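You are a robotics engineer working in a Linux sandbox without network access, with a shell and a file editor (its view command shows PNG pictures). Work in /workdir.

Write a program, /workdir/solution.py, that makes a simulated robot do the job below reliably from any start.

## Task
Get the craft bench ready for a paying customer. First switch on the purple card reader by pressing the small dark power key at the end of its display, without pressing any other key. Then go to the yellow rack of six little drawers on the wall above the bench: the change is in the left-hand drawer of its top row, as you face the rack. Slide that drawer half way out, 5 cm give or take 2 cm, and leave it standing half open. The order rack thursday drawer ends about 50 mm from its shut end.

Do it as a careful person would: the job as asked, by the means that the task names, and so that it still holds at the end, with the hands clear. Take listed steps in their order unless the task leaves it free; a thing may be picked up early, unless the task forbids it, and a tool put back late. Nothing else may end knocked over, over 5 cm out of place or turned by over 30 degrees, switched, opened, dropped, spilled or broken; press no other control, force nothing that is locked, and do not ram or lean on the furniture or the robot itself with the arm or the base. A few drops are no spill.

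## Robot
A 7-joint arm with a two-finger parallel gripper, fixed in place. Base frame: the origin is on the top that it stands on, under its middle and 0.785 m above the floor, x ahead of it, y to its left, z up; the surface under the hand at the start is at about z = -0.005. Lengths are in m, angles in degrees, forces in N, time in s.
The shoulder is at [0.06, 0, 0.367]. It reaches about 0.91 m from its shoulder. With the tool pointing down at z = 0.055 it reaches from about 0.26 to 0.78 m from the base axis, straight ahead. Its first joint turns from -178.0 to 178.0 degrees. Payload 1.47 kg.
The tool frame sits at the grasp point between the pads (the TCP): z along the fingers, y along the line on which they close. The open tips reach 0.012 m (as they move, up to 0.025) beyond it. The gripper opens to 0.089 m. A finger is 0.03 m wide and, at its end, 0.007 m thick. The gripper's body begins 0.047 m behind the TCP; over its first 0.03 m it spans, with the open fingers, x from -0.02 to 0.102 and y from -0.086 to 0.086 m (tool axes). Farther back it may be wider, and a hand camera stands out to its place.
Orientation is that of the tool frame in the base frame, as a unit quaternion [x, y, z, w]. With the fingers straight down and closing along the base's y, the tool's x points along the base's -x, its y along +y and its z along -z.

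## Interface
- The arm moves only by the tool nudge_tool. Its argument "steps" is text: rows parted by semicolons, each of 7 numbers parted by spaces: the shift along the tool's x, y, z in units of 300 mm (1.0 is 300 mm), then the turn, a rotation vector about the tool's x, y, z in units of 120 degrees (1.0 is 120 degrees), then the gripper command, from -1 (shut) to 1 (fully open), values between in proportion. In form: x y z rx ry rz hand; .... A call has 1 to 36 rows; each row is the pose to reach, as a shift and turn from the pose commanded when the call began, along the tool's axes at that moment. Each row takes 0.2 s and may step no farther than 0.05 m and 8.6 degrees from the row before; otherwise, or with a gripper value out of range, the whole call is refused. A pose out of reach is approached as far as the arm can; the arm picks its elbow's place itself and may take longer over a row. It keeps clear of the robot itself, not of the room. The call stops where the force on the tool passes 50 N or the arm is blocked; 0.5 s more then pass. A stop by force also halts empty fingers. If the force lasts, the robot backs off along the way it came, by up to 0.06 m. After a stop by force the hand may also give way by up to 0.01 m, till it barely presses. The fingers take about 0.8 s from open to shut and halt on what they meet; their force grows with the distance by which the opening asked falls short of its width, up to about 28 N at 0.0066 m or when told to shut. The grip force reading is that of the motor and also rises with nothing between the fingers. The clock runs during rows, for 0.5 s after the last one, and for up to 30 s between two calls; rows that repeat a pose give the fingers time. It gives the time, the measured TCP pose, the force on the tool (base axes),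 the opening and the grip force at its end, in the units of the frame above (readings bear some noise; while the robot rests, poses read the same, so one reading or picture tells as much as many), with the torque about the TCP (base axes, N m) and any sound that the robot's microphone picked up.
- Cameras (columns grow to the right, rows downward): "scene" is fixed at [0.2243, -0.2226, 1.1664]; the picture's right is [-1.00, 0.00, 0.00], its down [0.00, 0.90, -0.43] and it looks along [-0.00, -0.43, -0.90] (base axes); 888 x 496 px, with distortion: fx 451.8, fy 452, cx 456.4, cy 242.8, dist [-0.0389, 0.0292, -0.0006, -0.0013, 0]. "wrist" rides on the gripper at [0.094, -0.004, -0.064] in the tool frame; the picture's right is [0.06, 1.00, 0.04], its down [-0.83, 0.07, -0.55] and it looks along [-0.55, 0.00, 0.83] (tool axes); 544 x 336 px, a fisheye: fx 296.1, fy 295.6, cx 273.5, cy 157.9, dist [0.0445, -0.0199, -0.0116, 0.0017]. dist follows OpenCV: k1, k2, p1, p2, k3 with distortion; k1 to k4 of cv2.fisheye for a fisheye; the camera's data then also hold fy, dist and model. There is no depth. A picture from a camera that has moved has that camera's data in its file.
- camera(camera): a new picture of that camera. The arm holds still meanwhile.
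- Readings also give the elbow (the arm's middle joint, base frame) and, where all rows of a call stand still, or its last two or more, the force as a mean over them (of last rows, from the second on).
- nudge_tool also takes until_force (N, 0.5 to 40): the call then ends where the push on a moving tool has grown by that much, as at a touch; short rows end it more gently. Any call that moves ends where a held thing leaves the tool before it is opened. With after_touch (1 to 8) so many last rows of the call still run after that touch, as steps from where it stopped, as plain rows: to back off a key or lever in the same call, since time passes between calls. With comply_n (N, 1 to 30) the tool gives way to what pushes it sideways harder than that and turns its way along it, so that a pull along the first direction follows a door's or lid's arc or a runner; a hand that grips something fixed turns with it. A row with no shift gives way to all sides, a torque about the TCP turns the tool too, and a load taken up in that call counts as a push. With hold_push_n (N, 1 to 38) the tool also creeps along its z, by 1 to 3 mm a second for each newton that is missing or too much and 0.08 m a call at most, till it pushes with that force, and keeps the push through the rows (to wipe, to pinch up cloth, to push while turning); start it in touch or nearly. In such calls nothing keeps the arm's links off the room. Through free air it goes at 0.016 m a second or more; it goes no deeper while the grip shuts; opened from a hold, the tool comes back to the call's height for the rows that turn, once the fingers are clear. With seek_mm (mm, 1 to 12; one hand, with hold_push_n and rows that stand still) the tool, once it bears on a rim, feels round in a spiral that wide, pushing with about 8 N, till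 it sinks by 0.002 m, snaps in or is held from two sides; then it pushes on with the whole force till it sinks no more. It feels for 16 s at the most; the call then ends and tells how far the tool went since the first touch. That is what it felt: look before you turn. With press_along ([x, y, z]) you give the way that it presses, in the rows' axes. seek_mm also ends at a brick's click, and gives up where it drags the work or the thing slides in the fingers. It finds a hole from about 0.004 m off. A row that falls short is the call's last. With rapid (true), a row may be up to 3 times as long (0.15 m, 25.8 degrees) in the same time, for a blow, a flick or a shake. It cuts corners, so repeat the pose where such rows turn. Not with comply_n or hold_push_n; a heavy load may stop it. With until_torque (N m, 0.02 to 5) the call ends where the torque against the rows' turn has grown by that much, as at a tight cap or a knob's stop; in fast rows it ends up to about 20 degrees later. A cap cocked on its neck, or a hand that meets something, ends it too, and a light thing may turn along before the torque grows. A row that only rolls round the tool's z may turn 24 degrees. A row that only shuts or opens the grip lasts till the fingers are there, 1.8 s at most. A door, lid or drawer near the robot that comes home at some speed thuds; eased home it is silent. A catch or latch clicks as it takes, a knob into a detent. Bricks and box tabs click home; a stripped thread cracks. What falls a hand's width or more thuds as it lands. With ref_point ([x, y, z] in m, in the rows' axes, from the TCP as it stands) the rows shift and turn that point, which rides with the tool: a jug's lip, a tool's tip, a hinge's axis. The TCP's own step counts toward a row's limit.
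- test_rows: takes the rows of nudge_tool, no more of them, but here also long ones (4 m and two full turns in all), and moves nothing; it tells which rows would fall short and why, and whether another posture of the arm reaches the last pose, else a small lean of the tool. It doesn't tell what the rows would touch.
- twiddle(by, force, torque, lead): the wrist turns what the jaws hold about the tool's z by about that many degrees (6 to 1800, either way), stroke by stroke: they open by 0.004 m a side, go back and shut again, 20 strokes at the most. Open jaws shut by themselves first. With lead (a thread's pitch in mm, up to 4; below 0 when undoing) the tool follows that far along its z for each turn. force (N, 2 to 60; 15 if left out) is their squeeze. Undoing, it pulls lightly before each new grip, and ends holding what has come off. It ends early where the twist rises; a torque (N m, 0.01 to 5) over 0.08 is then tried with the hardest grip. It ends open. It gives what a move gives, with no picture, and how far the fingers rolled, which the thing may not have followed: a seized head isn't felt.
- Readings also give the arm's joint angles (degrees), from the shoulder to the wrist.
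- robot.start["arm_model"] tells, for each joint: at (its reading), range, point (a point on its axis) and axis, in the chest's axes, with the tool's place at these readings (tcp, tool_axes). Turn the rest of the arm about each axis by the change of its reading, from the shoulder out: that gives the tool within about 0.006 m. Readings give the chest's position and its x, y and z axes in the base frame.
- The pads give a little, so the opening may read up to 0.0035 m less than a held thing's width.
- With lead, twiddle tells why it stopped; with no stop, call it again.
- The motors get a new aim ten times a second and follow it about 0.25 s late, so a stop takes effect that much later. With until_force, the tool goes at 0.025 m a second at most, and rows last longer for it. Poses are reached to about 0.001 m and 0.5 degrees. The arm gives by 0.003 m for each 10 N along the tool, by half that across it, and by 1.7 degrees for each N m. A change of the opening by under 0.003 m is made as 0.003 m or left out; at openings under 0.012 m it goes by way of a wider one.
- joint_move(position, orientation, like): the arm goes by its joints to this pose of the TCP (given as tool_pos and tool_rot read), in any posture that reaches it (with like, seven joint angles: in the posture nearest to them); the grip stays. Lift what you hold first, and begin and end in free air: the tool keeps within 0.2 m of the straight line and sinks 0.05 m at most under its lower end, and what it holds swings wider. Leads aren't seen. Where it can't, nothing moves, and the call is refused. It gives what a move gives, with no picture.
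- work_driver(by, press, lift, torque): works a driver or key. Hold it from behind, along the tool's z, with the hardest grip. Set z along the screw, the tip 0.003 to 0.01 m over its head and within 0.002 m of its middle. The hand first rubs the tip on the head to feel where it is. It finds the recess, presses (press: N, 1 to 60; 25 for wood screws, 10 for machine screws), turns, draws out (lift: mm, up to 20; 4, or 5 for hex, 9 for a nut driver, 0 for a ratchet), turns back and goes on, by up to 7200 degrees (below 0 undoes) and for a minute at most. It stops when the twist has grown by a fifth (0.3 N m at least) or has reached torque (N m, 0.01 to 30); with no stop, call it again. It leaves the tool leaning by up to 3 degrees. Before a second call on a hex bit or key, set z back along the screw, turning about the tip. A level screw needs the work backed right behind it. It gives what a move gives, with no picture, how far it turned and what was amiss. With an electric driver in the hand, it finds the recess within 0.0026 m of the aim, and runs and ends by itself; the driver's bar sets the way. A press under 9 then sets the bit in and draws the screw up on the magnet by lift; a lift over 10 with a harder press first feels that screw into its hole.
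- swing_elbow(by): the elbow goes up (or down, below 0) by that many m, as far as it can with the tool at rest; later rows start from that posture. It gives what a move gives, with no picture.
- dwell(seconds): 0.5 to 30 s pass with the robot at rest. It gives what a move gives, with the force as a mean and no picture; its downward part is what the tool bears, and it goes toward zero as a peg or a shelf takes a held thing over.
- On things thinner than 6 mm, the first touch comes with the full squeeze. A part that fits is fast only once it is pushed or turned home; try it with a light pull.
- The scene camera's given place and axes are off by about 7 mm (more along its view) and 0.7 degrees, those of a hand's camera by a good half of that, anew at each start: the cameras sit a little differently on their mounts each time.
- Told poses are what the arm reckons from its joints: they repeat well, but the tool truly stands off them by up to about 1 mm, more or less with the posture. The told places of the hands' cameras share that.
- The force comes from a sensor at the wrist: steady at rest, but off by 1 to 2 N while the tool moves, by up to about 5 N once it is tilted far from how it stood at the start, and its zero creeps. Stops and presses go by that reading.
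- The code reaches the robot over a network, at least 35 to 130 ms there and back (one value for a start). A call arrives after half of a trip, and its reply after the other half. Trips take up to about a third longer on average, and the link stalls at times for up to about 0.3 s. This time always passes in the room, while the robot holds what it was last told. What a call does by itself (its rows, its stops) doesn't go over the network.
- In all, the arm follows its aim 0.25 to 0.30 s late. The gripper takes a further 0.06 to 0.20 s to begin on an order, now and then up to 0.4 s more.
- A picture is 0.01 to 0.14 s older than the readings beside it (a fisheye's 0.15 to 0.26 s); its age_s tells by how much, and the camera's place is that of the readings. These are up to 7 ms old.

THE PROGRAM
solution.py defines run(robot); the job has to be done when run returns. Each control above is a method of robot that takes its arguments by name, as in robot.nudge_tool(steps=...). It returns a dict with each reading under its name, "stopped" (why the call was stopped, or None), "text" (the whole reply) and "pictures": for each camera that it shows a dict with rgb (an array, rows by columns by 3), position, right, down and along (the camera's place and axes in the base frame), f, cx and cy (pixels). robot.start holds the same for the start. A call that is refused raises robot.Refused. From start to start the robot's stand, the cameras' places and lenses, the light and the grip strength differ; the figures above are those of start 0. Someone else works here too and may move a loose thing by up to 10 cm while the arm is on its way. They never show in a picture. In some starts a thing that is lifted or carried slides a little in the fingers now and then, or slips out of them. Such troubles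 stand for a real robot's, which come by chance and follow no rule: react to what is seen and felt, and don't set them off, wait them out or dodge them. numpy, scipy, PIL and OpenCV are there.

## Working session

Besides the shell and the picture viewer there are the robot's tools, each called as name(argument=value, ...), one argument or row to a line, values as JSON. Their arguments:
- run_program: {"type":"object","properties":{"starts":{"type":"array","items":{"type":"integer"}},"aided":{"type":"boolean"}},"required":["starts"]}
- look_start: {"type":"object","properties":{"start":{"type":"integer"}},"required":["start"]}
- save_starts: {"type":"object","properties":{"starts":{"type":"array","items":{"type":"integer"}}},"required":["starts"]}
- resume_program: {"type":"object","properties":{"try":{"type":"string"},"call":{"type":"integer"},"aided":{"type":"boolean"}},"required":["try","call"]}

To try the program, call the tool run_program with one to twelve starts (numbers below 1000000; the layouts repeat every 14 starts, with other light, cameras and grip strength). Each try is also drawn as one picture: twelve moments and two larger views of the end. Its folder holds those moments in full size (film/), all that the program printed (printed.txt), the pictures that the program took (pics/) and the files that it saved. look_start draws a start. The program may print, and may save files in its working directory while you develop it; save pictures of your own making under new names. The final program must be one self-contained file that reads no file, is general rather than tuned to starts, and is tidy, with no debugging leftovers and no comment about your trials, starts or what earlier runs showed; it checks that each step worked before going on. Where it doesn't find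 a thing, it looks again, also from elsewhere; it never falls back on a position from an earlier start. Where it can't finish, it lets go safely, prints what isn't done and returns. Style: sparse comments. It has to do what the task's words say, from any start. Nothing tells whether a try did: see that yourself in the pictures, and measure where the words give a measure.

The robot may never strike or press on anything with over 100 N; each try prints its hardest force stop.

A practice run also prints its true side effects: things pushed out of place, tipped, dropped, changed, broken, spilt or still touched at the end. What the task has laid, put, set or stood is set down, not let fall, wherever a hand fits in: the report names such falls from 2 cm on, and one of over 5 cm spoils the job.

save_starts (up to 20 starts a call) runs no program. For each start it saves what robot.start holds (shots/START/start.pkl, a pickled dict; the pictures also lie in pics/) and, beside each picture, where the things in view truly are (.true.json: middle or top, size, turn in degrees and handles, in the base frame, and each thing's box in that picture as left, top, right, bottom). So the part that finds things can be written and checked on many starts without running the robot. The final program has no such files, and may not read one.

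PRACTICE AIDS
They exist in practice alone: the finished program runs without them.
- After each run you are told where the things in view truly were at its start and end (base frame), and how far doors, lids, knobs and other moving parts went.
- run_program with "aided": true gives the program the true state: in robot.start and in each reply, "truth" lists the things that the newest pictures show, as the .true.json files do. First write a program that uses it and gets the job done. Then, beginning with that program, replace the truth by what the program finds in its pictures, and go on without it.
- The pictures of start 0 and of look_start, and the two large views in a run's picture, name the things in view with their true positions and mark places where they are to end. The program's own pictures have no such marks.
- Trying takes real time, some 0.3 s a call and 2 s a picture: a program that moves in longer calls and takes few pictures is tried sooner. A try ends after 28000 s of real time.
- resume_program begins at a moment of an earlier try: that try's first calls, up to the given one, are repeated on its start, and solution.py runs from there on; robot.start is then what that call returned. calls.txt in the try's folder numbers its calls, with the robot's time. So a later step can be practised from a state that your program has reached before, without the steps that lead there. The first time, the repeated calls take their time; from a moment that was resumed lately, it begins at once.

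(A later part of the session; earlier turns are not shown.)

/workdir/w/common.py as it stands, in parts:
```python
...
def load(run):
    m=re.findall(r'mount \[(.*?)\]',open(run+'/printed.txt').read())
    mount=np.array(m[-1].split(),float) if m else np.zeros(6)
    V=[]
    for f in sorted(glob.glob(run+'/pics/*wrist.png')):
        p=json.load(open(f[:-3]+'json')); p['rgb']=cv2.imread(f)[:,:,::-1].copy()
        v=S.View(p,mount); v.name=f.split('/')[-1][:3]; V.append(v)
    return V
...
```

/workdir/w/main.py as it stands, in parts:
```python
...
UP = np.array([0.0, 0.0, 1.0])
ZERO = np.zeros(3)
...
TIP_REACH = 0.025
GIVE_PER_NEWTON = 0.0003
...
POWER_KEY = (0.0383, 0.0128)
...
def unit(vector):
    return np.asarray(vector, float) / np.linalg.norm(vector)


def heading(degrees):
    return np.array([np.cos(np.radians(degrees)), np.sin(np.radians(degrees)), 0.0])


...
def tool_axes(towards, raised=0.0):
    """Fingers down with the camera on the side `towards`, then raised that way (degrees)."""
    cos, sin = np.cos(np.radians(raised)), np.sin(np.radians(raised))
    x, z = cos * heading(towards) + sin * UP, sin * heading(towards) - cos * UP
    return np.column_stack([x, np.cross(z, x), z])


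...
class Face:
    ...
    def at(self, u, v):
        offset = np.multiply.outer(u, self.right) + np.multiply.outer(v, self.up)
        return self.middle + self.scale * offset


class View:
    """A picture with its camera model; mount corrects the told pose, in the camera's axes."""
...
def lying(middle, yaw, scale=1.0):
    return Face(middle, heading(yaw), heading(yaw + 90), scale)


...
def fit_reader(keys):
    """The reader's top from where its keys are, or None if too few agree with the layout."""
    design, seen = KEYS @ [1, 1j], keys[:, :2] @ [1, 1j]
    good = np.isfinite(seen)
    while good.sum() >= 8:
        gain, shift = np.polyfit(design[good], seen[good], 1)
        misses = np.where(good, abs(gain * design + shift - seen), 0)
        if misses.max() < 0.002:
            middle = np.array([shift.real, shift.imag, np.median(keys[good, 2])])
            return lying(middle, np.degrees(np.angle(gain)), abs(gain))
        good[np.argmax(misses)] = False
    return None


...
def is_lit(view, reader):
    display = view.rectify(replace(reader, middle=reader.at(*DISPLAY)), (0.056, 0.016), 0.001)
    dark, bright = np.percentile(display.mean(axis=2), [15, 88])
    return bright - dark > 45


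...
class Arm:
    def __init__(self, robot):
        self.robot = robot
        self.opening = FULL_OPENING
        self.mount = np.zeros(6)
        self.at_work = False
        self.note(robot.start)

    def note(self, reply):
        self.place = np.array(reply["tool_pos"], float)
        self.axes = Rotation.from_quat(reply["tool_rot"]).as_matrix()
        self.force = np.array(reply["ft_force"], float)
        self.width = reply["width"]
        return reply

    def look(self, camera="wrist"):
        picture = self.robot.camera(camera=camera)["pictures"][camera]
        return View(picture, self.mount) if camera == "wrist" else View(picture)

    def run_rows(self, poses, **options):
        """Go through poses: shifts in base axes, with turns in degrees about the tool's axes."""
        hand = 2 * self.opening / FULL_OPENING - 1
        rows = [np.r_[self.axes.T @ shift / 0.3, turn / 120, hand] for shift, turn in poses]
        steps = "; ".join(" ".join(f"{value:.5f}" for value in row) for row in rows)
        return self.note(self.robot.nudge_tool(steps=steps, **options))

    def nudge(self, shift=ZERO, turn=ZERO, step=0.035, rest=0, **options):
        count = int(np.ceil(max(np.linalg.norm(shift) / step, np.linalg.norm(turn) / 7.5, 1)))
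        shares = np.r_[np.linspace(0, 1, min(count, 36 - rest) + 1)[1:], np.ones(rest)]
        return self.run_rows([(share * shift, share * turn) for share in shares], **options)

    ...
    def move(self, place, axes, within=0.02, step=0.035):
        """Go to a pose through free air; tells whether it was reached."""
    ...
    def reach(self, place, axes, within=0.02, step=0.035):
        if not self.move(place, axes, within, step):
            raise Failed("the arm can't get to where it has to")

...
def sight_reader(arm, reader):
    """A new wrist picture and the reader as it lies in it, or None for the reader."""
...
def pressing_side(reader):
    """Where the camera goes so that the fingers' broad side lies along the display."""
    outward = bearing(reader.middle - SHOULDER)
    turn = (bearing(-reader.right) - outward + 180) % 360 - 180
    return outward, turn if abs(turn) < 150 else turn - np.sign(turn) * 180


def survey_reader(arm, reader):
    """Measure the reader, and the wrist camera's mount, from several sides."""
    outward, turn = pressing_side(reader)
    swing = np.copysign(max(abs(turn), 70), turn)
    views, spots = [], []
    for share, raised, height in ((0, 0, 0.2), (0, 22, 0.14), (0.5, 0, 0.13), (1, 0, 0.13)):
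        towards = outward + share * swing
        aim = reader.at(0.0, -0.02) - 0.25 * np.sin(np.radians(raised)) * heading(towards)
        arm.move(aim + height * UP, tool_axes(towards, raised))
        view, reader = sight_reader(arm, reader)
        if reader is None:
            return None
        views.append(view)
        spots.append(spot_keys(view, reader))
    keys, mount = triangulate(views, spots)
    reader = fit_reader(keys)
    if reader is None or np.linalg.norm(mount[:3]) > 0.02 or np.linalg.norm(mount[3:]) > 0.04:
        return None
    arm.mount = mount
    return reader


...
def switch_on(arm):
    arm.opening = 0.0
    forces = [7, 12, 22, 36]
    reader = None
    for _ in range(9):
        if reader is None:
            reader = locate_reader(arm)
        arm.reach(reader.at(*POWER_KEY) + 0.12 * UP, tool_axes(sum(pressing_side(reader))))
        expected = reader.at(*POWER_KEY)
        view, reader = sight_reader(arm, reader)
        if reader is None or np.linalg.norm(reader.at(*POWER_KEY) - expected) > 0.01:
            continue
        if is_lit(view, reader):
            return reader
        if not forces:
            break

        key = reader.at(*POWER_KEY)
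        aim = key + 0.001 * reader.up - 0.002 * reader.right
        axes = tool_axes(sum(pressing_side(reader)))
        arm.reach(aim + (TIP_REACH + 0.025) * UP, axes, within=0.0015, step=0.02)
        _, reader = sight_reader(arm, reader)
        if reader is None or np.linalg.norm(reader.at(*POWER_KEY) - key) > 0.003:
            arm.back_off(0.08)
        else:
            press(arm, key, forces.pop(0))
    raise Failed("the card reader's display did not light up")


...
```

```bash
cd /workdir && cat w/summ.py w/sheet.py w/mix.py w/common.py
```

```text
from common import *
keys={}
for s in range(60):
    for t in json.load(open(f'shots/{s}/pics/000_scene.true.json'))['things']:
        if 'power' in t['name']: keys[s%14]=np.array(t['handles'][0])
vec=lambda t:np.array(t.replace(',',' ').split(),float)
for run in sys.argv[1:]:
    s=int(run.split('start')[1]); T=open(run+'/printed.txt').read()
    h,n=truth(s); r=np.cross(S.UP,n); M=np.array([r,n,S.UP])
    k=re.findall(r'sight_reader mid.*key \[(.*?)\]',T)
    lab=re.findall(r'label \[(.*?)\] out (\S+)',T)
    rk=re.findall(r'survey_rack mid .*yaw (\S+) s (\S+) \[(.*?)\]',T)
    sc=[max(vec(x)) for x in re.findall(r'find_reader .*\[(0\.\d+, .*?)\]',T)]
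    print(s,'key',(vec(k[-1])-keys[s%14])*1000,'surv',T.count('survey_reader'),'lit',[x[0] for x in re.findall(r'is_lit (\w+)',T)],'None',len(re.findall(r'^\w+ None',T,re.M)),'min',min(sc),
      '| rack',[max(vec(x)).item() for x in re.findall(r'find_rack .*\[(0\.\d+, .*?)\]',T)],[(round(float(y)-float(S.bearing(r)),1),c,l) for y,c,l in rk],M@(vec(lab[0][0])-h)*1000 if lab else None,[o for _,o in lab],T.strip().split('\n')[-1][:8])
import sys,glob,cv2,numpy as np
d=sys.argv[1]; fs=sorted(glob.glob(d+'/pics/*wrist.png'))
if len(sys.argv)>2: fs=[fs[int(i)] for i in sys.argv[2].split(',')]
ims=[]
for f in fs:
    im=cv2.imread(f); cv2.putText(im,f.split('/')[-1][:3],(5,20),0,0.7,(0,0,255),2); ims.append(im)
while len(ims)%3: ims.append(ims[0]*0)
cv2.imwrite('w/sheet.png',np.vstack([np.hstack(ims[i:i+3]) for i in range(0,len(ims),3)]))
import sys,glob,cv2,numpy as np
ims=[]
for a in sys.argv[1:]:
    d,ix=a.split(':'); fs=sorted(glob.glob('runs/'+d+'/pics/*wrist.png'))
    for i in ix.split(','):
        im=cv2.imread(fs[int(i)]); cv2.putText(im,d[4:]+' '+fs[int(i)].split('/')[-1][:3],(5,20),0,0.6,(0,0,255),2); ims.append(im)
while len(ims)%3: ims.append(ims[0]*0)
cv2.imwrite('w/sheet.png',np.vstack([np.hstack(ims[i:i+3]) for i in range(0,len(ims),3)]))
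import sys; sys.path.insert(0,'w')
import main as S, numpy as np, json, glob, cv2, re, time
np.set_printoptions(precision=1,suppress=True,linewidth=200)
def truth(s):
    t=[t for t in json.load(open(f'shots/{s%14}/pics/000_scene.true.json'))['things'] if 'thursday' in t['name']][0]
    return np.array(t['handles'][0]),S.unit(t['axis'])
def load(run):
    m=re.findall(r'mount \[(.*?)\]',open(run+'/printed.txt').read())
    mount=np.array(m[-1].split(),float) if m else np.zeros(6)
    V=[]
    for f in sorted(glob.glob(run+'/pics/*wrist.png')):
        p=json.load(open(f[:-3]+'json')); p['rgb']=cv2.imread(f)[:,:,::-1].copy()
        v=S.View(p,mount); v.name=f.split('/')[-1][:3]; V.append(v)
    return V
def level(V): return [v for v in V if v.axes[2,2]>-0.7]
```

```bash
cd /workdir && python w/sheet.py runs/008_start6 0,1,2,3,4,5,6,7,8
```

```text
(no output)
```

View /workdir/w/sheet.png

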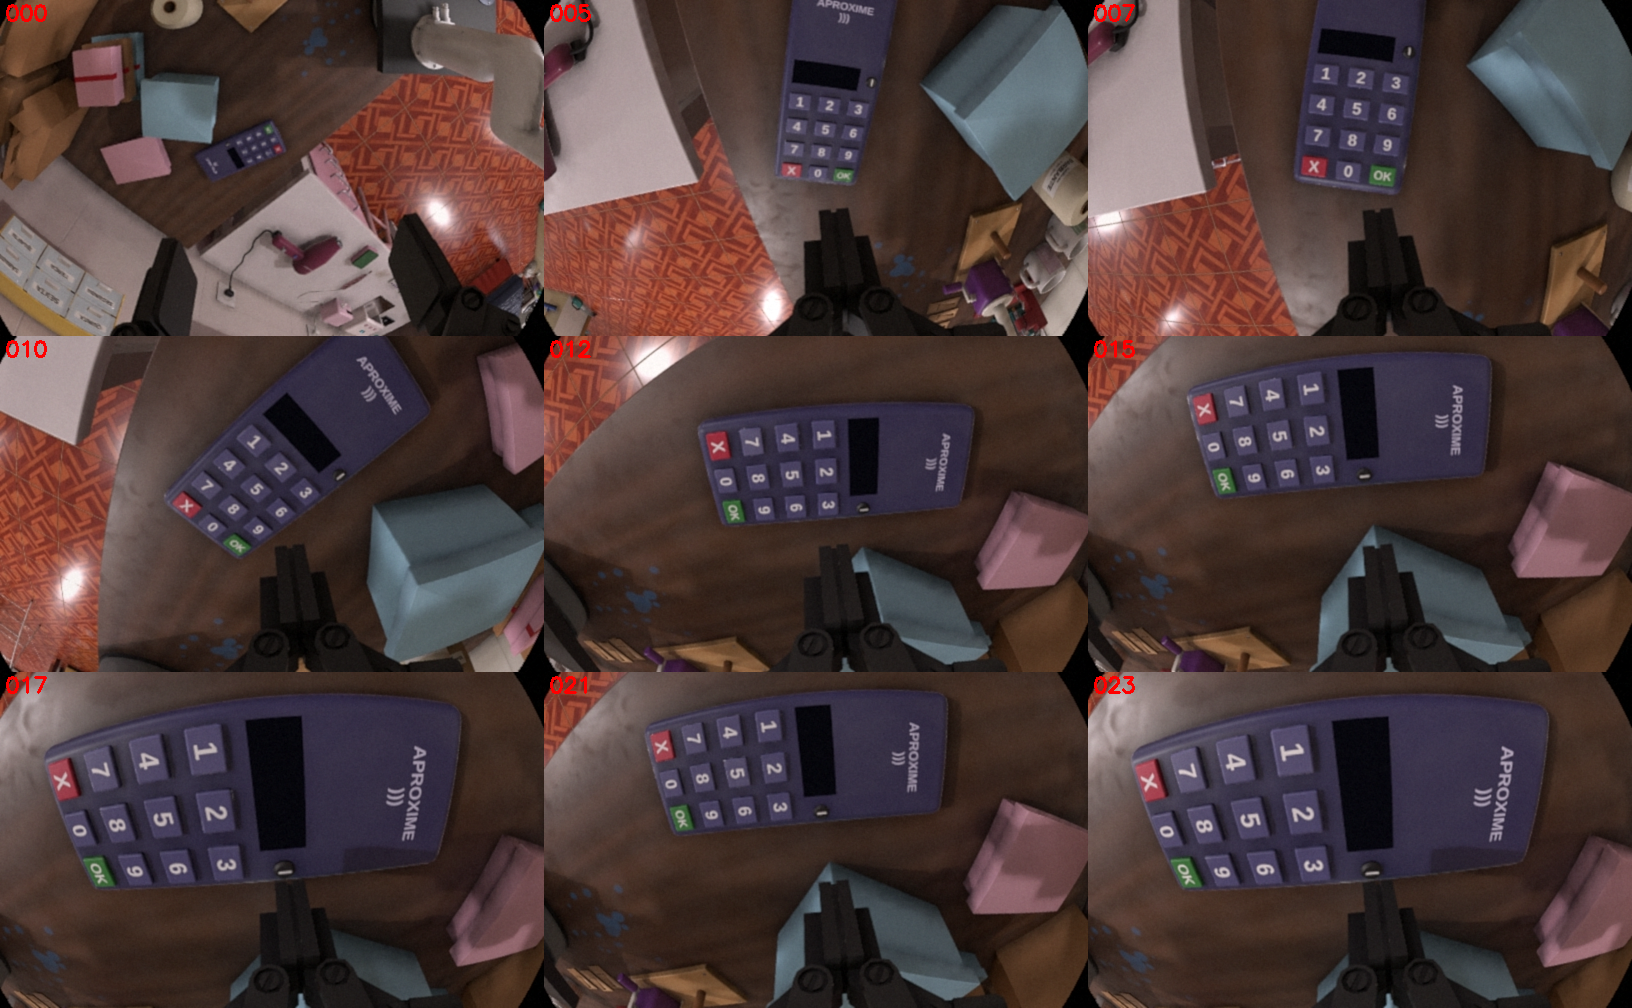

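```bash
cd /workdir && cat > w/exp.py <<'EOF'

def run(robot):
    np.set_printoptions(precision=4, suppress=True, linewidth=200)
    arm = Arm(robot); arm.opening = 0.0
    arm.mount = np.array([0.0016, -0.0015, -0.0001, -0.0023, -0.0006, -0.0095])
    reader = lying(np.array([0.3461, -0.4704, 0.0198]), -160.33, 1.0)
    axes = arm.axes.copy()
    for force in (7, 7, 7, 5, 5, 12, 12):
        key = reader.at(*POWER_KEY)
        arm.reach(key + 0.001 * reader.up - 0.002 * reader.right + 0.05 * UP, axes, within=0.0015, step=0.02)
        gap = arm.place[2] - TIP_REACH - key[2]
        deepest = gap + 0.008 + GIVE_PER_NEWTON * force
        depths = np.r_[np.linspace(0, gap - 0.005, 8)[1:-1], np.linspace(gap - 0.005, deepest, 28),
                   deepest - 0.015, deepest - 0.04]
        r = arm.run_rows([(-depth * UP, ZERO) for depth in depths], until_force=force, after_touch=2)
        print(force, r['text'].split('\n')[0][:300], arm.place, r.get('heard'))
        view, reader = sight_reader(arm, reader)
        print('   lit', is_lit(view, reader), reader.at(*POWER_KEY))
EOF
cat w/main.py w/exp.py > solution.py
```

```text
(no output)
```

resume_program(
  try="008_start6",
  call=14,
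)

```text
start 6: the program ran to its end; ended at 94 s after 21 calls; force stops 0; side effects: none; picture: runs/009_start6/film.png
truly, at the start (base frame, m): card reader power key middle [0.313, -0.494, 0.015], slid to -0.0 (shut 0.0, open 0.002); order rack thursday drawer middle [0.469, -0.801, 0.442], slid to 0.0 (shut 0.0, open 0.101)
truly, at the end (base frame, m): card reader power key middle [0.317, -0.499, 0.015], slid to -0.0 (shut 0.0, open 0.002); order rack thursday drawer middle [0.469, -0.801, 0.442], slid to 0.0 (shut 0.0, open 0.101); card reader three key middle [0.314, -0.468, 0.015], slid to -0.0 (shut 0.0, open 0.002); card reader two key middle [0.343, -0.458, 0.015], slid to -0.0 (shut 0.0, open 0.002); card reader middle [0.348, -0.473, 0.004], turned -161.0 degrees; card reader six key middle [0.305, -0.443, 0.015], slid to -0.0 (shut 0.0, open 0.002); card reader five key middle [0.334, -0.433, 0.015], slid to -0.0 (shut 0.0, open 0.002); card reader one key middle [0.371, -0.448, 0.015], slid to -0.0 (shut 0.0, open 0.002); card reader nine key middle [0.296, -0.417, 0.015], slid to -0.0 (shut 0.0, open 0.002); card reader four key middle [0.362, -0.423, 0.015], slid to -0.0 (shut 0.0, open 0.002); card reader eight key middle [0.325, -0.407, 0.015], slid to -0.0 (shut 0.0, open 0.002); card reader seven key middle [0.353, -0.397, 0.015], slid to -0.0 (shut 0.0, open 0.002); card reader ok key middle [0.287, -0.392, 0.015], slid to -0.0 (shut 0.0, open 0.002); card reader zero key middle [0.316, -0.382, 0.015], slid to -0.0 (shut 0.0, open 0.002); card reader cancel key middle [0.344, -0.372, 0.015], slid to -0.0 (shut 0.0, open 0.002); gift box lid middle [0.181, -0.578, 0.097], turned 76.0 degrees
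truly, parts that move: card reader power key slides from 0 (shut) to 2 (open) mm: -0 at the start, -0 to -0 on the way, -0 at the end; order rack thursday drawer slides from 0 (shut) to 101 (open) mm: 0 at the start, 0 to 0 on the way, 0 at the end; card reader ok key slides from 0 (shut) to 2 (open) mm: -0 at the start, -0 to -0 on the way, -0 at the end; card reader zero key slides from 0 (shut) to 2 (open) mm: -0 at the start, -0 to -0 on the way, -0 at the end; card reader cancel key slides from 0 (shut) to 2 (open) mm: -0 at the start, -0 to -0 on the way, -0 at the end; card reader nine key slides from 0 (shut) to 2 (open) mm: -0 at the start, -0 to -0 on the way, -0 at the end; card reader eight key slides from 0 (shut) to 2 (open) mm: -0 at the start, -0 to -0 on the way, -0 at the end; card reader seven key slides from 0 (shut) to 2 (open) mm: -0 at the start, -0 to -0 on the way, -0 at the end
7 t: 34.6 [ 0.3162 -0.4959  0.0804] click
   lit True [ 0.3146 -0.4966  0.0198]
7 t: 44.7 [ 0.3173 -0.4968  0.0812] click
   lit False [ 0.3147 -0.4969  0.0198]
7 t: 54.4 [ 0.3168 -0.4973  0.0803] click
   lit True [ 0.3153 -0.498   0.0198]
5 t: 64.2 [ 0.3175 -0.4984  0.0807] click
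   lit False [ 0.3152 -0.4984  0.0198]
5 t: 73.8 [ 0.317  -0.4988  0.0807] click
   lit True [ 0.3156 -0.4984  0.0198]
12 t: 84.3 [ 0.3178 -0.4989  0.0806] click
   lit True [ 0.3164 -0.4999  0.0198]
12 t: 94.2 [ 0.3191 -0.4999  0.0808] click
   lit False [ 0.3176 -0.5007  0.0198]
```

```bash
cd /workdir && cat > w/exp.py <<'EOF'

def run(robot):
    np.set_printoptions(precision=4, suppress=True, linewidth=200)
    arm = Arm(robot); arm.opening = 0.0
    arm.mount = np.array([0.0016, -0.0015, -0.0001, -0.0023, -0.0006, -0.0095])
    reader = lying(np.array([0.3461, -0.4704, 0.0198]), -160.33, 1.0)
    axes = arm.axes.copy()
    for force in (7,)*8 + (5,)*6 + (12,)*6:
        key = reader.at(*POWER_KEY)
        arm.reach(key + 0.001 * reader.up - 0.002 * reader.right + 0.05 * UP, axes, within=0.0015, step=0.02)
        gap = arm.place[2] - TIP_REACH - key[2]
        deepest = gap + 0.008 + GIVE_PER_NEWTON * force
        depths = np.r_[np.linspace(0, gap - 0.005, 8)[1:-1], np.linspace(gap - 0.005, deepest, 30)]
        p0 = arm.place
        r = arm.run_rows([(-depth * UP, ZERO) for depth in depths], until_force=force)
        a = (force, arm.place - p0*[1,1,0], arm.force, r.get('heard'), is_lit(arm.look(), reader))
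        r = arm.nudge(0.04 * UP, step=0.02)
        view, reader = sight_reader(arm, reader)
        print(*a, '|', r.get('heard'), is_lit(view, reader), reader.at(*POWER_KEY))
EOF
cat w/main.py w/exp.py > solution.py
```

```text
(no output)
```

resume_program(
  try="008_start6",
  call=14,
)

```text
start 6: the program ran to its end; ended at 232 s after 100 calls; force stops 0; side effects: none; picture: runs/010_start6/film.png
truly, at the start (base frame, m): card reader power key middle [0.313, -0.494, 0.015], slid to -0.0 (shut 0.0, open 0.002); order rack thursday drawer middle [0.469, -0.801, 0.442], slid to 0.0 (shut 0.0, open 0.101)
truly, at the end (base frame, m): card reader power key middle [0.322, -0.507, 0.015], slid to -0.0 (shut 0.0, open 0.002); order rack thursday drawer middle [0.469, -0.801, 0.442], slid to 0.0 (shut 0.0, open 0.101); card reader three key middle [0.319, -0.476, 0.015], slid to -0.0 (shut 0.0, open 0.002); card reader two key middle [0.347, -0.466, 0.015], slid to -0.0 (shut 0.0, open 0.002); card reader middle [0.353, -0.481, 0.004], turned -160.0 degrees; card reader six key middle [0.31, -0.451, 0.015], slid to -0.0 (shut 0.0, open 0.002); card reader five key middle [0.338, -0.441, 0.015], slid to -0.0 (shut 0.0, open 0.002); card reader one key middle [0.376, -0.456, 0.015], slid to -0.0 (shut 0.0, open 0.002); card reader nine key middle [0.301, -0.426, 0.015], slid to -0.0 (shut 0.0, open 0.002); card reader four key middle [0.366, -0.43, 0.015], slid to -0.0 (shut 0.0, open 0.002); card reader eight key middle [0.329, -0.415, 0.015], slid to -0.0 (shut 0.0, open 0.002); card reader seven key middle [0.357, -0.405, 0.015], slid to -0.0 (shut 0.0, open 0.002); card reader ok key middle [0.292, -0.4, 0.015], slid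 to -0.0 (shut 0.0, open 0.002); card reader zero key middle [0.32, -0.39, 0.015], slid to -0.0 (shut 0.0, open 0.002); card reader cancel key middle [0.348, -0.38, 0.015], slid to -0.0 (shut 0.0, open 0.002); gift box lid middle [0.181, -0.578, 0.097], turned 76.0 degrees
truly, parts that move: card reader power key slides from 0 (shut) to 2 (open) mm: -0 at the start, -0 to 2 on the way, -0 at the end; order rack thursday drawer slides from 0 (shut) to 101 (open) mm: 0 at the start, 0 to 0 on the way, 0 at the end; card reader three key slides from 0 (shut) to 2 (open) mm: -0 at the start, -0 to -0 on the way, -0 at the end; card reader two key slides from 0 (shut) to 2 (open) mm: -0 at the start, -0 to -0 on the way, -0 at the end; card reader six key slides from 0 (shut) to 2 (open) mm: -0 at the start, -0 to -0 on the way, -0 at the end; card reader five key slides from 0 (shut) to 2 (open) mm: -0 at the start, -0 to -0 on the way, -0 at the end; card reader one key slides from 0 (shut) to 2 (open) mm: -0 at the start, -0 to -0 on the way, -0 at the end; card reader nine key slides from 0 (shut) to 2 (open) mm: -0 at the start, -0 to -0 on the way, -0 at the end
7 [ 0.0003 -0.0003  0.0419] [-0.2  0.9  2.7] click False | None False [ 0.3145 -0.496   0.0198]
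7 [ 0.0004 -0.0007  0.042 ] [-0.5  1.2  2.7] click True | None True [ 0.3136 -0.4967  0.0198]
7 [ 0.0006 -0.0011  0.0423] [ 0.4 -0.1  2.3] click False | None False [ 0.3164 -0.4964  0.0198]
7 [ 0.0007 -0.0004  0.0418] [-0.6  0.9  2.9] click True | None True [ 0.3151 -0.4973  0.0198]
7 [ 0.0005 -0.0011  0.0418] [-0.3  0.8  2.7] click False | None False [ 0.3152 -0.498   0.0198]
7 [ 0.0002 -0.0003  0.0419] [-0.6  1.   2.6] click True | None True [ 0.3152 -0.498   0.0198]
7 [ 0.0007 -0.001   0.0419] [-0.1  0.6  2.7] click False | None False [ 0.316  -0.4988  0.0198]
7 [ 0.0005 -0.0011  0.042 ] [-0.3  0.8  2.8] click True | None True [ 0.3166 -0.4991  0.0198]
5 [ 0.0006 -0.0005  0.0419] [-0.2  0.4  2.6] click False | None False [ 0.3165 -0.4996  0.0198]
5 [-0.0002 -0.0006  0.0419] [-0.4  1.1  2.8] click True | None True [ 0.3168 -0.4994  0.0198]
5 [ 0.0005 -0.001   0.0422] [-0.2  0.6  2.7] click False | None False [ 0.3166 -0.5004  0.0198]
5 [ 0.0005 -0.0008  0.0421] [-0.1  0.6  2.5] click True | None True [ 0.3178 -0.5002  0.0198]
5 [ 0.0004 -0.0005  0.0421] [-0.6  1.3  2.8] click False | None False [ 0.3176 -0.5015  0.0198]
5 [ 0.0004 -0.0011  0.0421] [-0.4  0.6  2.3] click True | None True [ 0.3181 -0.5018  0.0198]
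12 [ 0.0016 -0.0019  0.0421] [ 0.8 -0.2  2.4] click False | None False [ 0.3193 -0.5033  0.0198]
12 [ 0.0007 -0.0016  0.0419] [ 0.7 -0.2  2.1] click True | None True [ 0.3195 -0.5048  0.0198]
12 [-0.0001 -0.0014  0.0424] [ 0.4 -0.4  2.1] click False | None False [ 0.3198 -0.5048  0.0198]
12 [ 0.0009 -0.0013  0.0421] [0.5 0.  2.1] click True | None True [ 0.321  -0.5052  0.0198]
12 [ 0.0014 -0.0027  0.0405] [-0.8  1.8 10.9] click False | None False [ 0.3216 -0.5065  0.0198]
12 [ 0.0009 -0.0018  0.0419] [ 0.8 -0.2  2.2] click True | None True [ 0.3224 -0.5088  0.0198]
```

```bash
cd /workdir && cat > w/exp.py <<'EOF'

def run(robot):
    np.set_printoptions(precision=4, suppress=True, linewidth=200)
    arm = Arm(robot); arm.opening = 0.0
    arm.mount = np.array([0.0016, -0.0015, -0.0001, -0.0023, -0.0006, -0.0095])
    reader = lying(np.array([0.3461, -0.4704, 0.0198]), -160.33, 1.0)
    axes = arm.axes.copy()
    log = []
    for force in (6,)*30:
        key = reader.at(*POWER_KEY)
        arm.reach(key + 0.001 * reader.up - 0.002 * reader.right + 0.05 * UP, axes, within=0.0015, step=0.02)
        gap = arm.place[2] - TIP_REACH - key[2]
        deepest = gap + 0.008 + GIVE_PER_NEWTON * force
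        depths = np.r_[np.arange(0.0016, deepest, 0.0016), deepest, deepest - 0.015, deepest - 0.04]
        r = arm.run_rows([(-depth * UP, ZERO) for depth in depths], until_force=force, after_touch=2)
        view, reader = sight_reader(arm, reader)
        log.append(f"{'T' if is_lit(view, reader) else 'F'}{'' if r.get('heard') else '?'}{1000*arm.place[2]:.1f}")
    print(*log, reader.at(*POWER_KEY))
EOF
cat w/main.py w/exp.py > solution.py
```

```text
(no output)
```

resume_program(
  try="008_start6",
  call=14,
)

```text
start 6: the program ran to its end; ended at 264 s after 90 calls; force stops 0; side effects: none; picture: runs/011_start6/film.png
truly, at the start (base frame, m): card reader power key middle [0.313, -0.494, 0.015], slid to -0.0 (shut 0.0, open 0.002); order rack thursday drawer middle [0.469, -0.801, 0.442], slid to 0.0 (shut 0.0, open 0.101)
truly, at the end (base frame, m): card reader power key middle [0.326, -0.515, 0.015], slid to -0.0 (shut 0.0, open 0.002); order rack thursday drawer middle [0.469, -0.801, 0.442], slid to 0.0 (shut 0.0, open 0.101); card reader three key middle [0.323, -0.484, 0.015], slid to -0.0 (shut 0.0, open 0.002); card reader two key middle [0.351, -0.473, 0.015], slid to -0.0 (shut 0.0, open 0.002); card reader middle [0.357, -0.488, 0.004], turned -160.0 degrees; card reader six key middle [0.314, -0.458, 0.015], slid to -0.0 (shut 0.0, open 0.002); card reader five key middle [0.342, -0.448, 0.015], slid to -0.0 (shut 0.0, open 0.002); card reader one key middle [0.38, -0.463, 0.015], slid to -0.0 (shut 0.0, open 0.002); card reader nine key middle [0.304, -0.433, 0.015], slid to -0.0 (shut 0.0, open 0.002); card reader four key middle [0.37, -0.437, 0.015], slid to -0.0 (shut 0.0, open 0.002); card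 reader eight key middle [0.333, -0.423, 0.015], slid to -0.0 (shut 0.0, open 0.002); card reader seven key middle [0.361, -0.412, 0.015], slid to -0.0 (shut 0.0, open 0.002); card reader ok key middle [0.295, -0.408, 0.015], slid to -0.0 (shut 0.0, open 0.002); card reader zero key middle [0.323, -0.397, 0.015], slid to -0.0 (shut 0.0, open 0.002); card reader cancel key middle [0.351, -0.387, 0.015], slid to -0.0 (shut 0.0, open 0.002); gift box lid middle [0.181, -0.578, 0.097], turned 76.0 degrees
truly, parts that move: card reader power key slides from 0 (shut) to 2 (open) mm: -0 at the start, -0 to -0 on the way, -0 at the end; order rack thursday drawer slides from 0 (shut) to 101 (open) mm: 0 at the start, 0 to 0 on the way, 0 at the end; card reader three key slides from 0 (shut) to 2 (open) mm: -0 at the start, -0 to -0 on the way, -0 at the end; card reader two key slides from 0 (shut) to 2 (open) mm: -0 at the start, -0 to -0 on the way, -0 at the end; card reader six key slides from 0 (shut) to 2 (open) mm: -0 at the start, -0 to -0 on the way, -0 at the end; card reader five key slides from 0 (shut) to 2 (open) mm: -0 at the start, -0 to -0 on the way, -0 at the end; card reader one key slides from 0 (shut) to 2 (open) mm: -0 at the start, -0 to -0 on the way, -0 at the end; card reader nine key slides from 0 (shut) to 2 (open) mm: -0 at the start, -0 to -0 on the way, -0 at the end
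T80.3 F80.9 T80.7 F80.2 T80.6 F80.6 T80.7 F80.5 T80.7 F80.7 T80.5 F80.6 T81.1 F80.6 F80.8 T80.8 F80.7 T80.6 T80.5 F80.0 T80.7 F80.7 T80.5 F80.6 T80.4 F80.5 T79.7 T79.7 F81.4 T80.3 [ 0.3264 -0.5167  0.0198]
```

```bash
cd /workdir && cat > w/t5.py <<'EOF'
from common import *
import pickle
from scipy.spatial.transform import Rotation as R
np.set_printoptions(precision=3,suppress=True,linewidth=200)
rows=[]
for s in range(60):
    st=pickle.load(open(f'shots/{s}/start.pkl','rb'))
    p=st['pictures']['wrist']; A=R.from_quat(st['tool_rot']).as_matrix()
    pos=A.T@(np.array(p['position'])-st['tool_pos']); al=A.T@np.array(p['along']); ri=A.T@np.array(p['right'])
    rows.append([*pos,np.degrees(np.arctan2(-al[0],al[2])),np.degrees(np.arcsin(al[1])),np.degrees(np.arctan2(ri[0],ri[1])),p['f'],p['cx'],p['cy'],*p['rgb'].shape[:2]])
rows=np.array(rows); print(rows.min(0)); print(np.median(rows,0)); print(rows.max(0)); print(np.sort(rows[:,3])); print(np.sort(rows[:,6]))
print(np.argsort(rows[:,3]))
EOF
python w/t5.py
```

```text
[  0.084  -0.006  -0.068  26.255  -3.434  -6.038 264.1   255.7   157.9   336.    544.   ]
[  0.091   0.002  -0.064  31.633   0.288   0.483 284.95  273.3   168.6   336.    544.   ]
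[  0.097   0.006  -0.06   36.074   3.985   5.525 308.9   288.3   178.1   336.    544.   ]
[26.255 26.475 26.78  26.888 27.234 27.374 27.447 27.579 27.58  27.675 27.726 27.85  28.061 28.113 28.21  28.215 28.271 28.516 28.588 28.845 29.11  29.269 29.286 29.476 29.864 30.982 31.117 31.447
 31.519 31.529 31.737 31.909 32.161 32.384 32.835 33.097 33.123 33.208 33.626 33.817 33.942 34.062 34.418 34.877 34.919 35.121 35.15  35.209 35.23  35.384 35.511 35.544 35.579 35.641 35.764 35.778
 35.953 35.954 36.032 36.074]
[264.1 264.7 268.5 271.6 272.5 274.2 274.5 274.6 274.7 275.8 275.9 276.3 277.3 277.7 278.5 278.7 278.9 279.2 279.7 279.7 279.8 280.1 280.6 282.5 283.6 283.6 284.  284.1 284.3 284.5 285.4 285.5 285.6
 286.4 287.  287.4 287.5 287.7 288.3 289.3 290.2 291.7 292.3 293.6 293.9 295.2 295.3 295.3 295.5 295.6 296.1 296.3 298.8 301.2 301.5 302.6 302.6 302.9 303.5 308.9]
[28 45 17 59 55  7 37 48 12 19  8  4 40 30 41 47 24 46  9 34 33 56 29 42 13 27 49 44 10 31  6 53 39  1 51 20 14 25  0 18 52 16 11 23 32 36  5  2 26 43 38 58 54 22  3 35 57 50 15 21]
```

```bash
cd /workdir && python - <<'EOF'
import json,numpy as np,collections
names=collections.Counter()
for s in range(60):
    T={}
    for c in ('scene','wrist'):
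        for t in json.load(open(f'shots/{s}/pics/000_{c}.true.json'))['things']: T[t['name']]=t
    names.update(T.keys())
    if s in (6,20): 
        for n,t in T.items(): print(s,{k:v for k,v in t.items() if k!='box'})
print(names)
for s in range(14):
    for t in json.load(open(f'shots/{s}/pics/000_scene.true.json'))['things']:
        if 'thursday' in t['name']: h=np.array(t['handles'][0]); a=t['axis']
        if 'power' in t['name']: k=np.array(t['handles'][0])
    print(s,h,np.round(np.hypot(h[0]-.06,h[1]),3),np.round(np.degrees(np.arctan2(h[1],h[0]-.06))),a,k,np.round(np.degrees(np.arctan2(k[1],k[0]-.06))))
EOF
```

```text
6 {'name': 'card reader power key', 'centre': [0.313, -0.494, 0.015], 'handles': [[0.313, -0.494, 0.018]], 'moves': 'slides', 'axis': [0.0, 0.0, -1.0], 'now': -0.0, 'shut_open': [0.0, 0.002]}
6 {'name': 'order rack thursday drawer', 'centre': [0.469, -0.801, 0.442], 'handles': [[0.428, -0.75, 0.437]], 'moves': 'slides', 'axis': [-0.62, 0.78, 0.0], 'now': 0.0, 'shut_open': [0.0, 0.101]}
20 {'name': 'order rack thursday drawer', 'centre': [0.469, -0.801, 0.442], 'handles': [[0.428, -0.75, 0.437]], 'moves': 'slides', 'axis': [-0.62, 0.78, 0.0], 'now': 0.0, 'shut_open': [0.0, 0.101]}
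20 {'name': 'fabric paint pot cap', 'centre': [-0.442, -0.532, 0.427], 'size': [0.037, 0.037, 0.012], 'yaw': 127.0, 'tilt': 0, 'foot_top_z': [0.421, 0.433]}
20 {'name': 'fabric paint pot', 'centre': [-0.468, -0.485, 0.406], 'size': [0.036, 0.036, 0.047], 'yaw': 107.0, 'tilt': 0, 'foot_top_z': [0.383, 0.43]}
20 {'name': 'eyelet press lever', 'centre': [-0.325, -0.211, 0.251], 'handles': [[-0.305, -0.195, 0.284]], 'moves': 'turns', 'axis': [-0.62, 0.78, 0.0], 'pivot': [-0.388, -0.261, 0.151], 'now': -0.0, 'shut_open': [0.0, 50.0]}
20 {'name': 'cord winder spindle', 'centre': [-0.101, -0.308, 0.124], 'moves': 'turns', 'axis': [0.0, 0.0, 1.0], 'pivot': [-0.101, -0.308, 0.093], 'now': 0.0, 'shut_open': [0.0, 360.0]}
Counter({'order rack thursday drawer': 60, 'card reader power key': 42, 'fabric paint pot cap': 10, 'fabric paint pot': 9, 'eyelet press lever': 3, 'cord winder spindle': 3})Traceback (most recent call last):
  File "<stdin>", line 15, in <module>
NameError: name 'k' is not defined
```

```bash
cd /workdir && python - <<'EOF'
import re
s=open('w/main.py').read()

s=s.replace('''        self.at_work = False
        self.note(robot.start)

''','''        self.at_work = False
        self.note(robot.start)
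        wrist = View(robot.start["pictures"]["wrist"])
        self.eye = self.axes.T @ (wrist.place - self.place)
        self.gaze = self.axes.T @ wrist.axes @ unit([0.0, -0.2, 1.0])

''')
s=s.replace('''    def run_rows(self, poses, **options):''','''    def viewpoint(self, target, axes, distance):
        """The tool's place for the wrist camera to show a target clear above the fingers."""
        return target - axes @ (self.eye + distance * self.gaze)

    def run_rows(self, poses, **options):''')
s=s.replace('''    for share, raised, height in ((0, 0, 0.2), (0, 22, 0.14), (0.5, 0, 0.13), (1, 0, 0.13)):
        towards = outward + share * swing
        aim = reader.at(0.0, -0.02) - 0.25 * np.sin(np.radians(raised)) * heading(towards)
        arm.move(aim + height * UP, tool_axes(towards, raised))
''','''    for share, raised, distance in ((0, 0, 0.29), (0, 22, 0.24), (0.5, 0, 0.22), (1, 0, 0.22)):
        axes = tool_axes(outward + share * swing, raised)
        arm.move(arm.viewpoint(reader.at(0.0, -0.025), axes, distance), axes)
''')
s=s.replace('''        arm.reach(reader.at(*POWER_KEY) + 0.12 * UP, tool_axes(sum(pressing_side(reader))))
''','''        axes = tool_axes(sum(pressing_side(reader)))
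        arm.reach(arm.viewpoint(reader.middle, axes, 0.21), axes)
''')
s=s.replace('''    forces = [7, 12, 22, 36]
    reader = None
    for _ in range(9):''','''    forces = [7, 7, 10, 15, 24, 36]
    reader = None
    for _ in range(12):''')
s=s.replace("while good.sum() >= 8:","while good.sum() >= 7:")
open('w/main.py','w').write(s)
EOF
cat w/main.py w/dbg.py > solution.py; python - <<'EOF'
import json,numpy as np
keys={}
for s in range(60):
    for t in json.load(open(f'/workdir/shots/{s}/pics/000_scene.true.json'))['things']:
        if 'power' in t['name']: keys[s%14]=np.array(t['handles'][0])
for s in range(14):
    for t in json.load(open(f'/workdir/shots/{s}/pics/000_scene.true.json'))['things']:
        if 'thursday' in t['name']: h=np.array(t['handles'][0]); a=t['axis']
    k=keys.get(s,np.zeros(3))
    print(s,h,np.round(np.hypot(h[0]-.06,h[1]),3),np.round(np.degrees(np.arctan2(h[1],h[0]-.06))),a,k,np.round(np.degrees(np.arctan2(k[1],k[0]-.06))))
EOF
```

```text
0 [ 0.493 -0.737  0.439] 0.855 -60.0 [-0.67, 0.74, 0.0] [ 0.353 -0.484  0.02 ] -59.0
1 [ 0.524 -0.693  0.443] 0.834 -56.0 [-0.72, 0.69, 0.0] [ 0.382 -0.465  0.024] -55.0
2 [ 0.507 -0.716  0.441] 0.844 -58.0 [-0.69, 0.72, 0.0] [ 0.361 -0.489  0.022] -58.0
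3 [ 0.536 -0.676  0.434] 0.827 -55.0 [-0.7, 0.71, 0.0] [ 0.383 -0.419  0.015] -52.0
4 [ 0.526 -0.643  0.437] 0.794 -54.0 [-0.72, 0.69, 0.0] [ 0.389 -0.422  0.018] -52.0
5 [ 0.553 -0.674  0.436] 0.835 -54.0 [-0.71, 0.71, 0.0] [ 0.392 -0.418  0.017] -52.0
6 [ 0.428 -0.75   0.437] 0.835 -64.0 [-0.62, 0.78, 0.0] [ 0.313 -0.494  0.018] -63.0
7 [ 0.573 -0.672  0.442] 0.845 -53.0 [-0.73, 0.68, 0.0] [ 0.435 -0.44   0.023] -50.0
8 [ 0.532 -0.64   0.443] 0.795 -54.0 [-0.74, 0.68, 0.0] [ 0.415 -0.42   0.024] -50.0
9 [ 0.582 -0.597  0.435] 0.793 -49.0 [-0.78, 0.62, 0.0] [ 0.424 -0.379  0.016] -46.0
10 [ 0.577 -0.695  0.435] 0.866 -53.0 [-0.72, 0.69, 0.0] [ 0.415 -0.437  0.016] -51.0
11 [ 0.527 -0.65   0.439] 0.8 -54.0 [-0.73, 0.68, 0.0] [ 0.411 -0.434  0.02 ] -51.0
12 [ 0.59  -0.585  0.436] 0.789 -48.0 [-0.79, 0.62, 0.0] [ 0.468 -0.37   0.017] -42.0
13 [ 0.602 -0.681  0.438] 0.87 -51.0 [-0.73, 0.69, 0.0] [ 0.428 -0.451  0.019] -51.0
```

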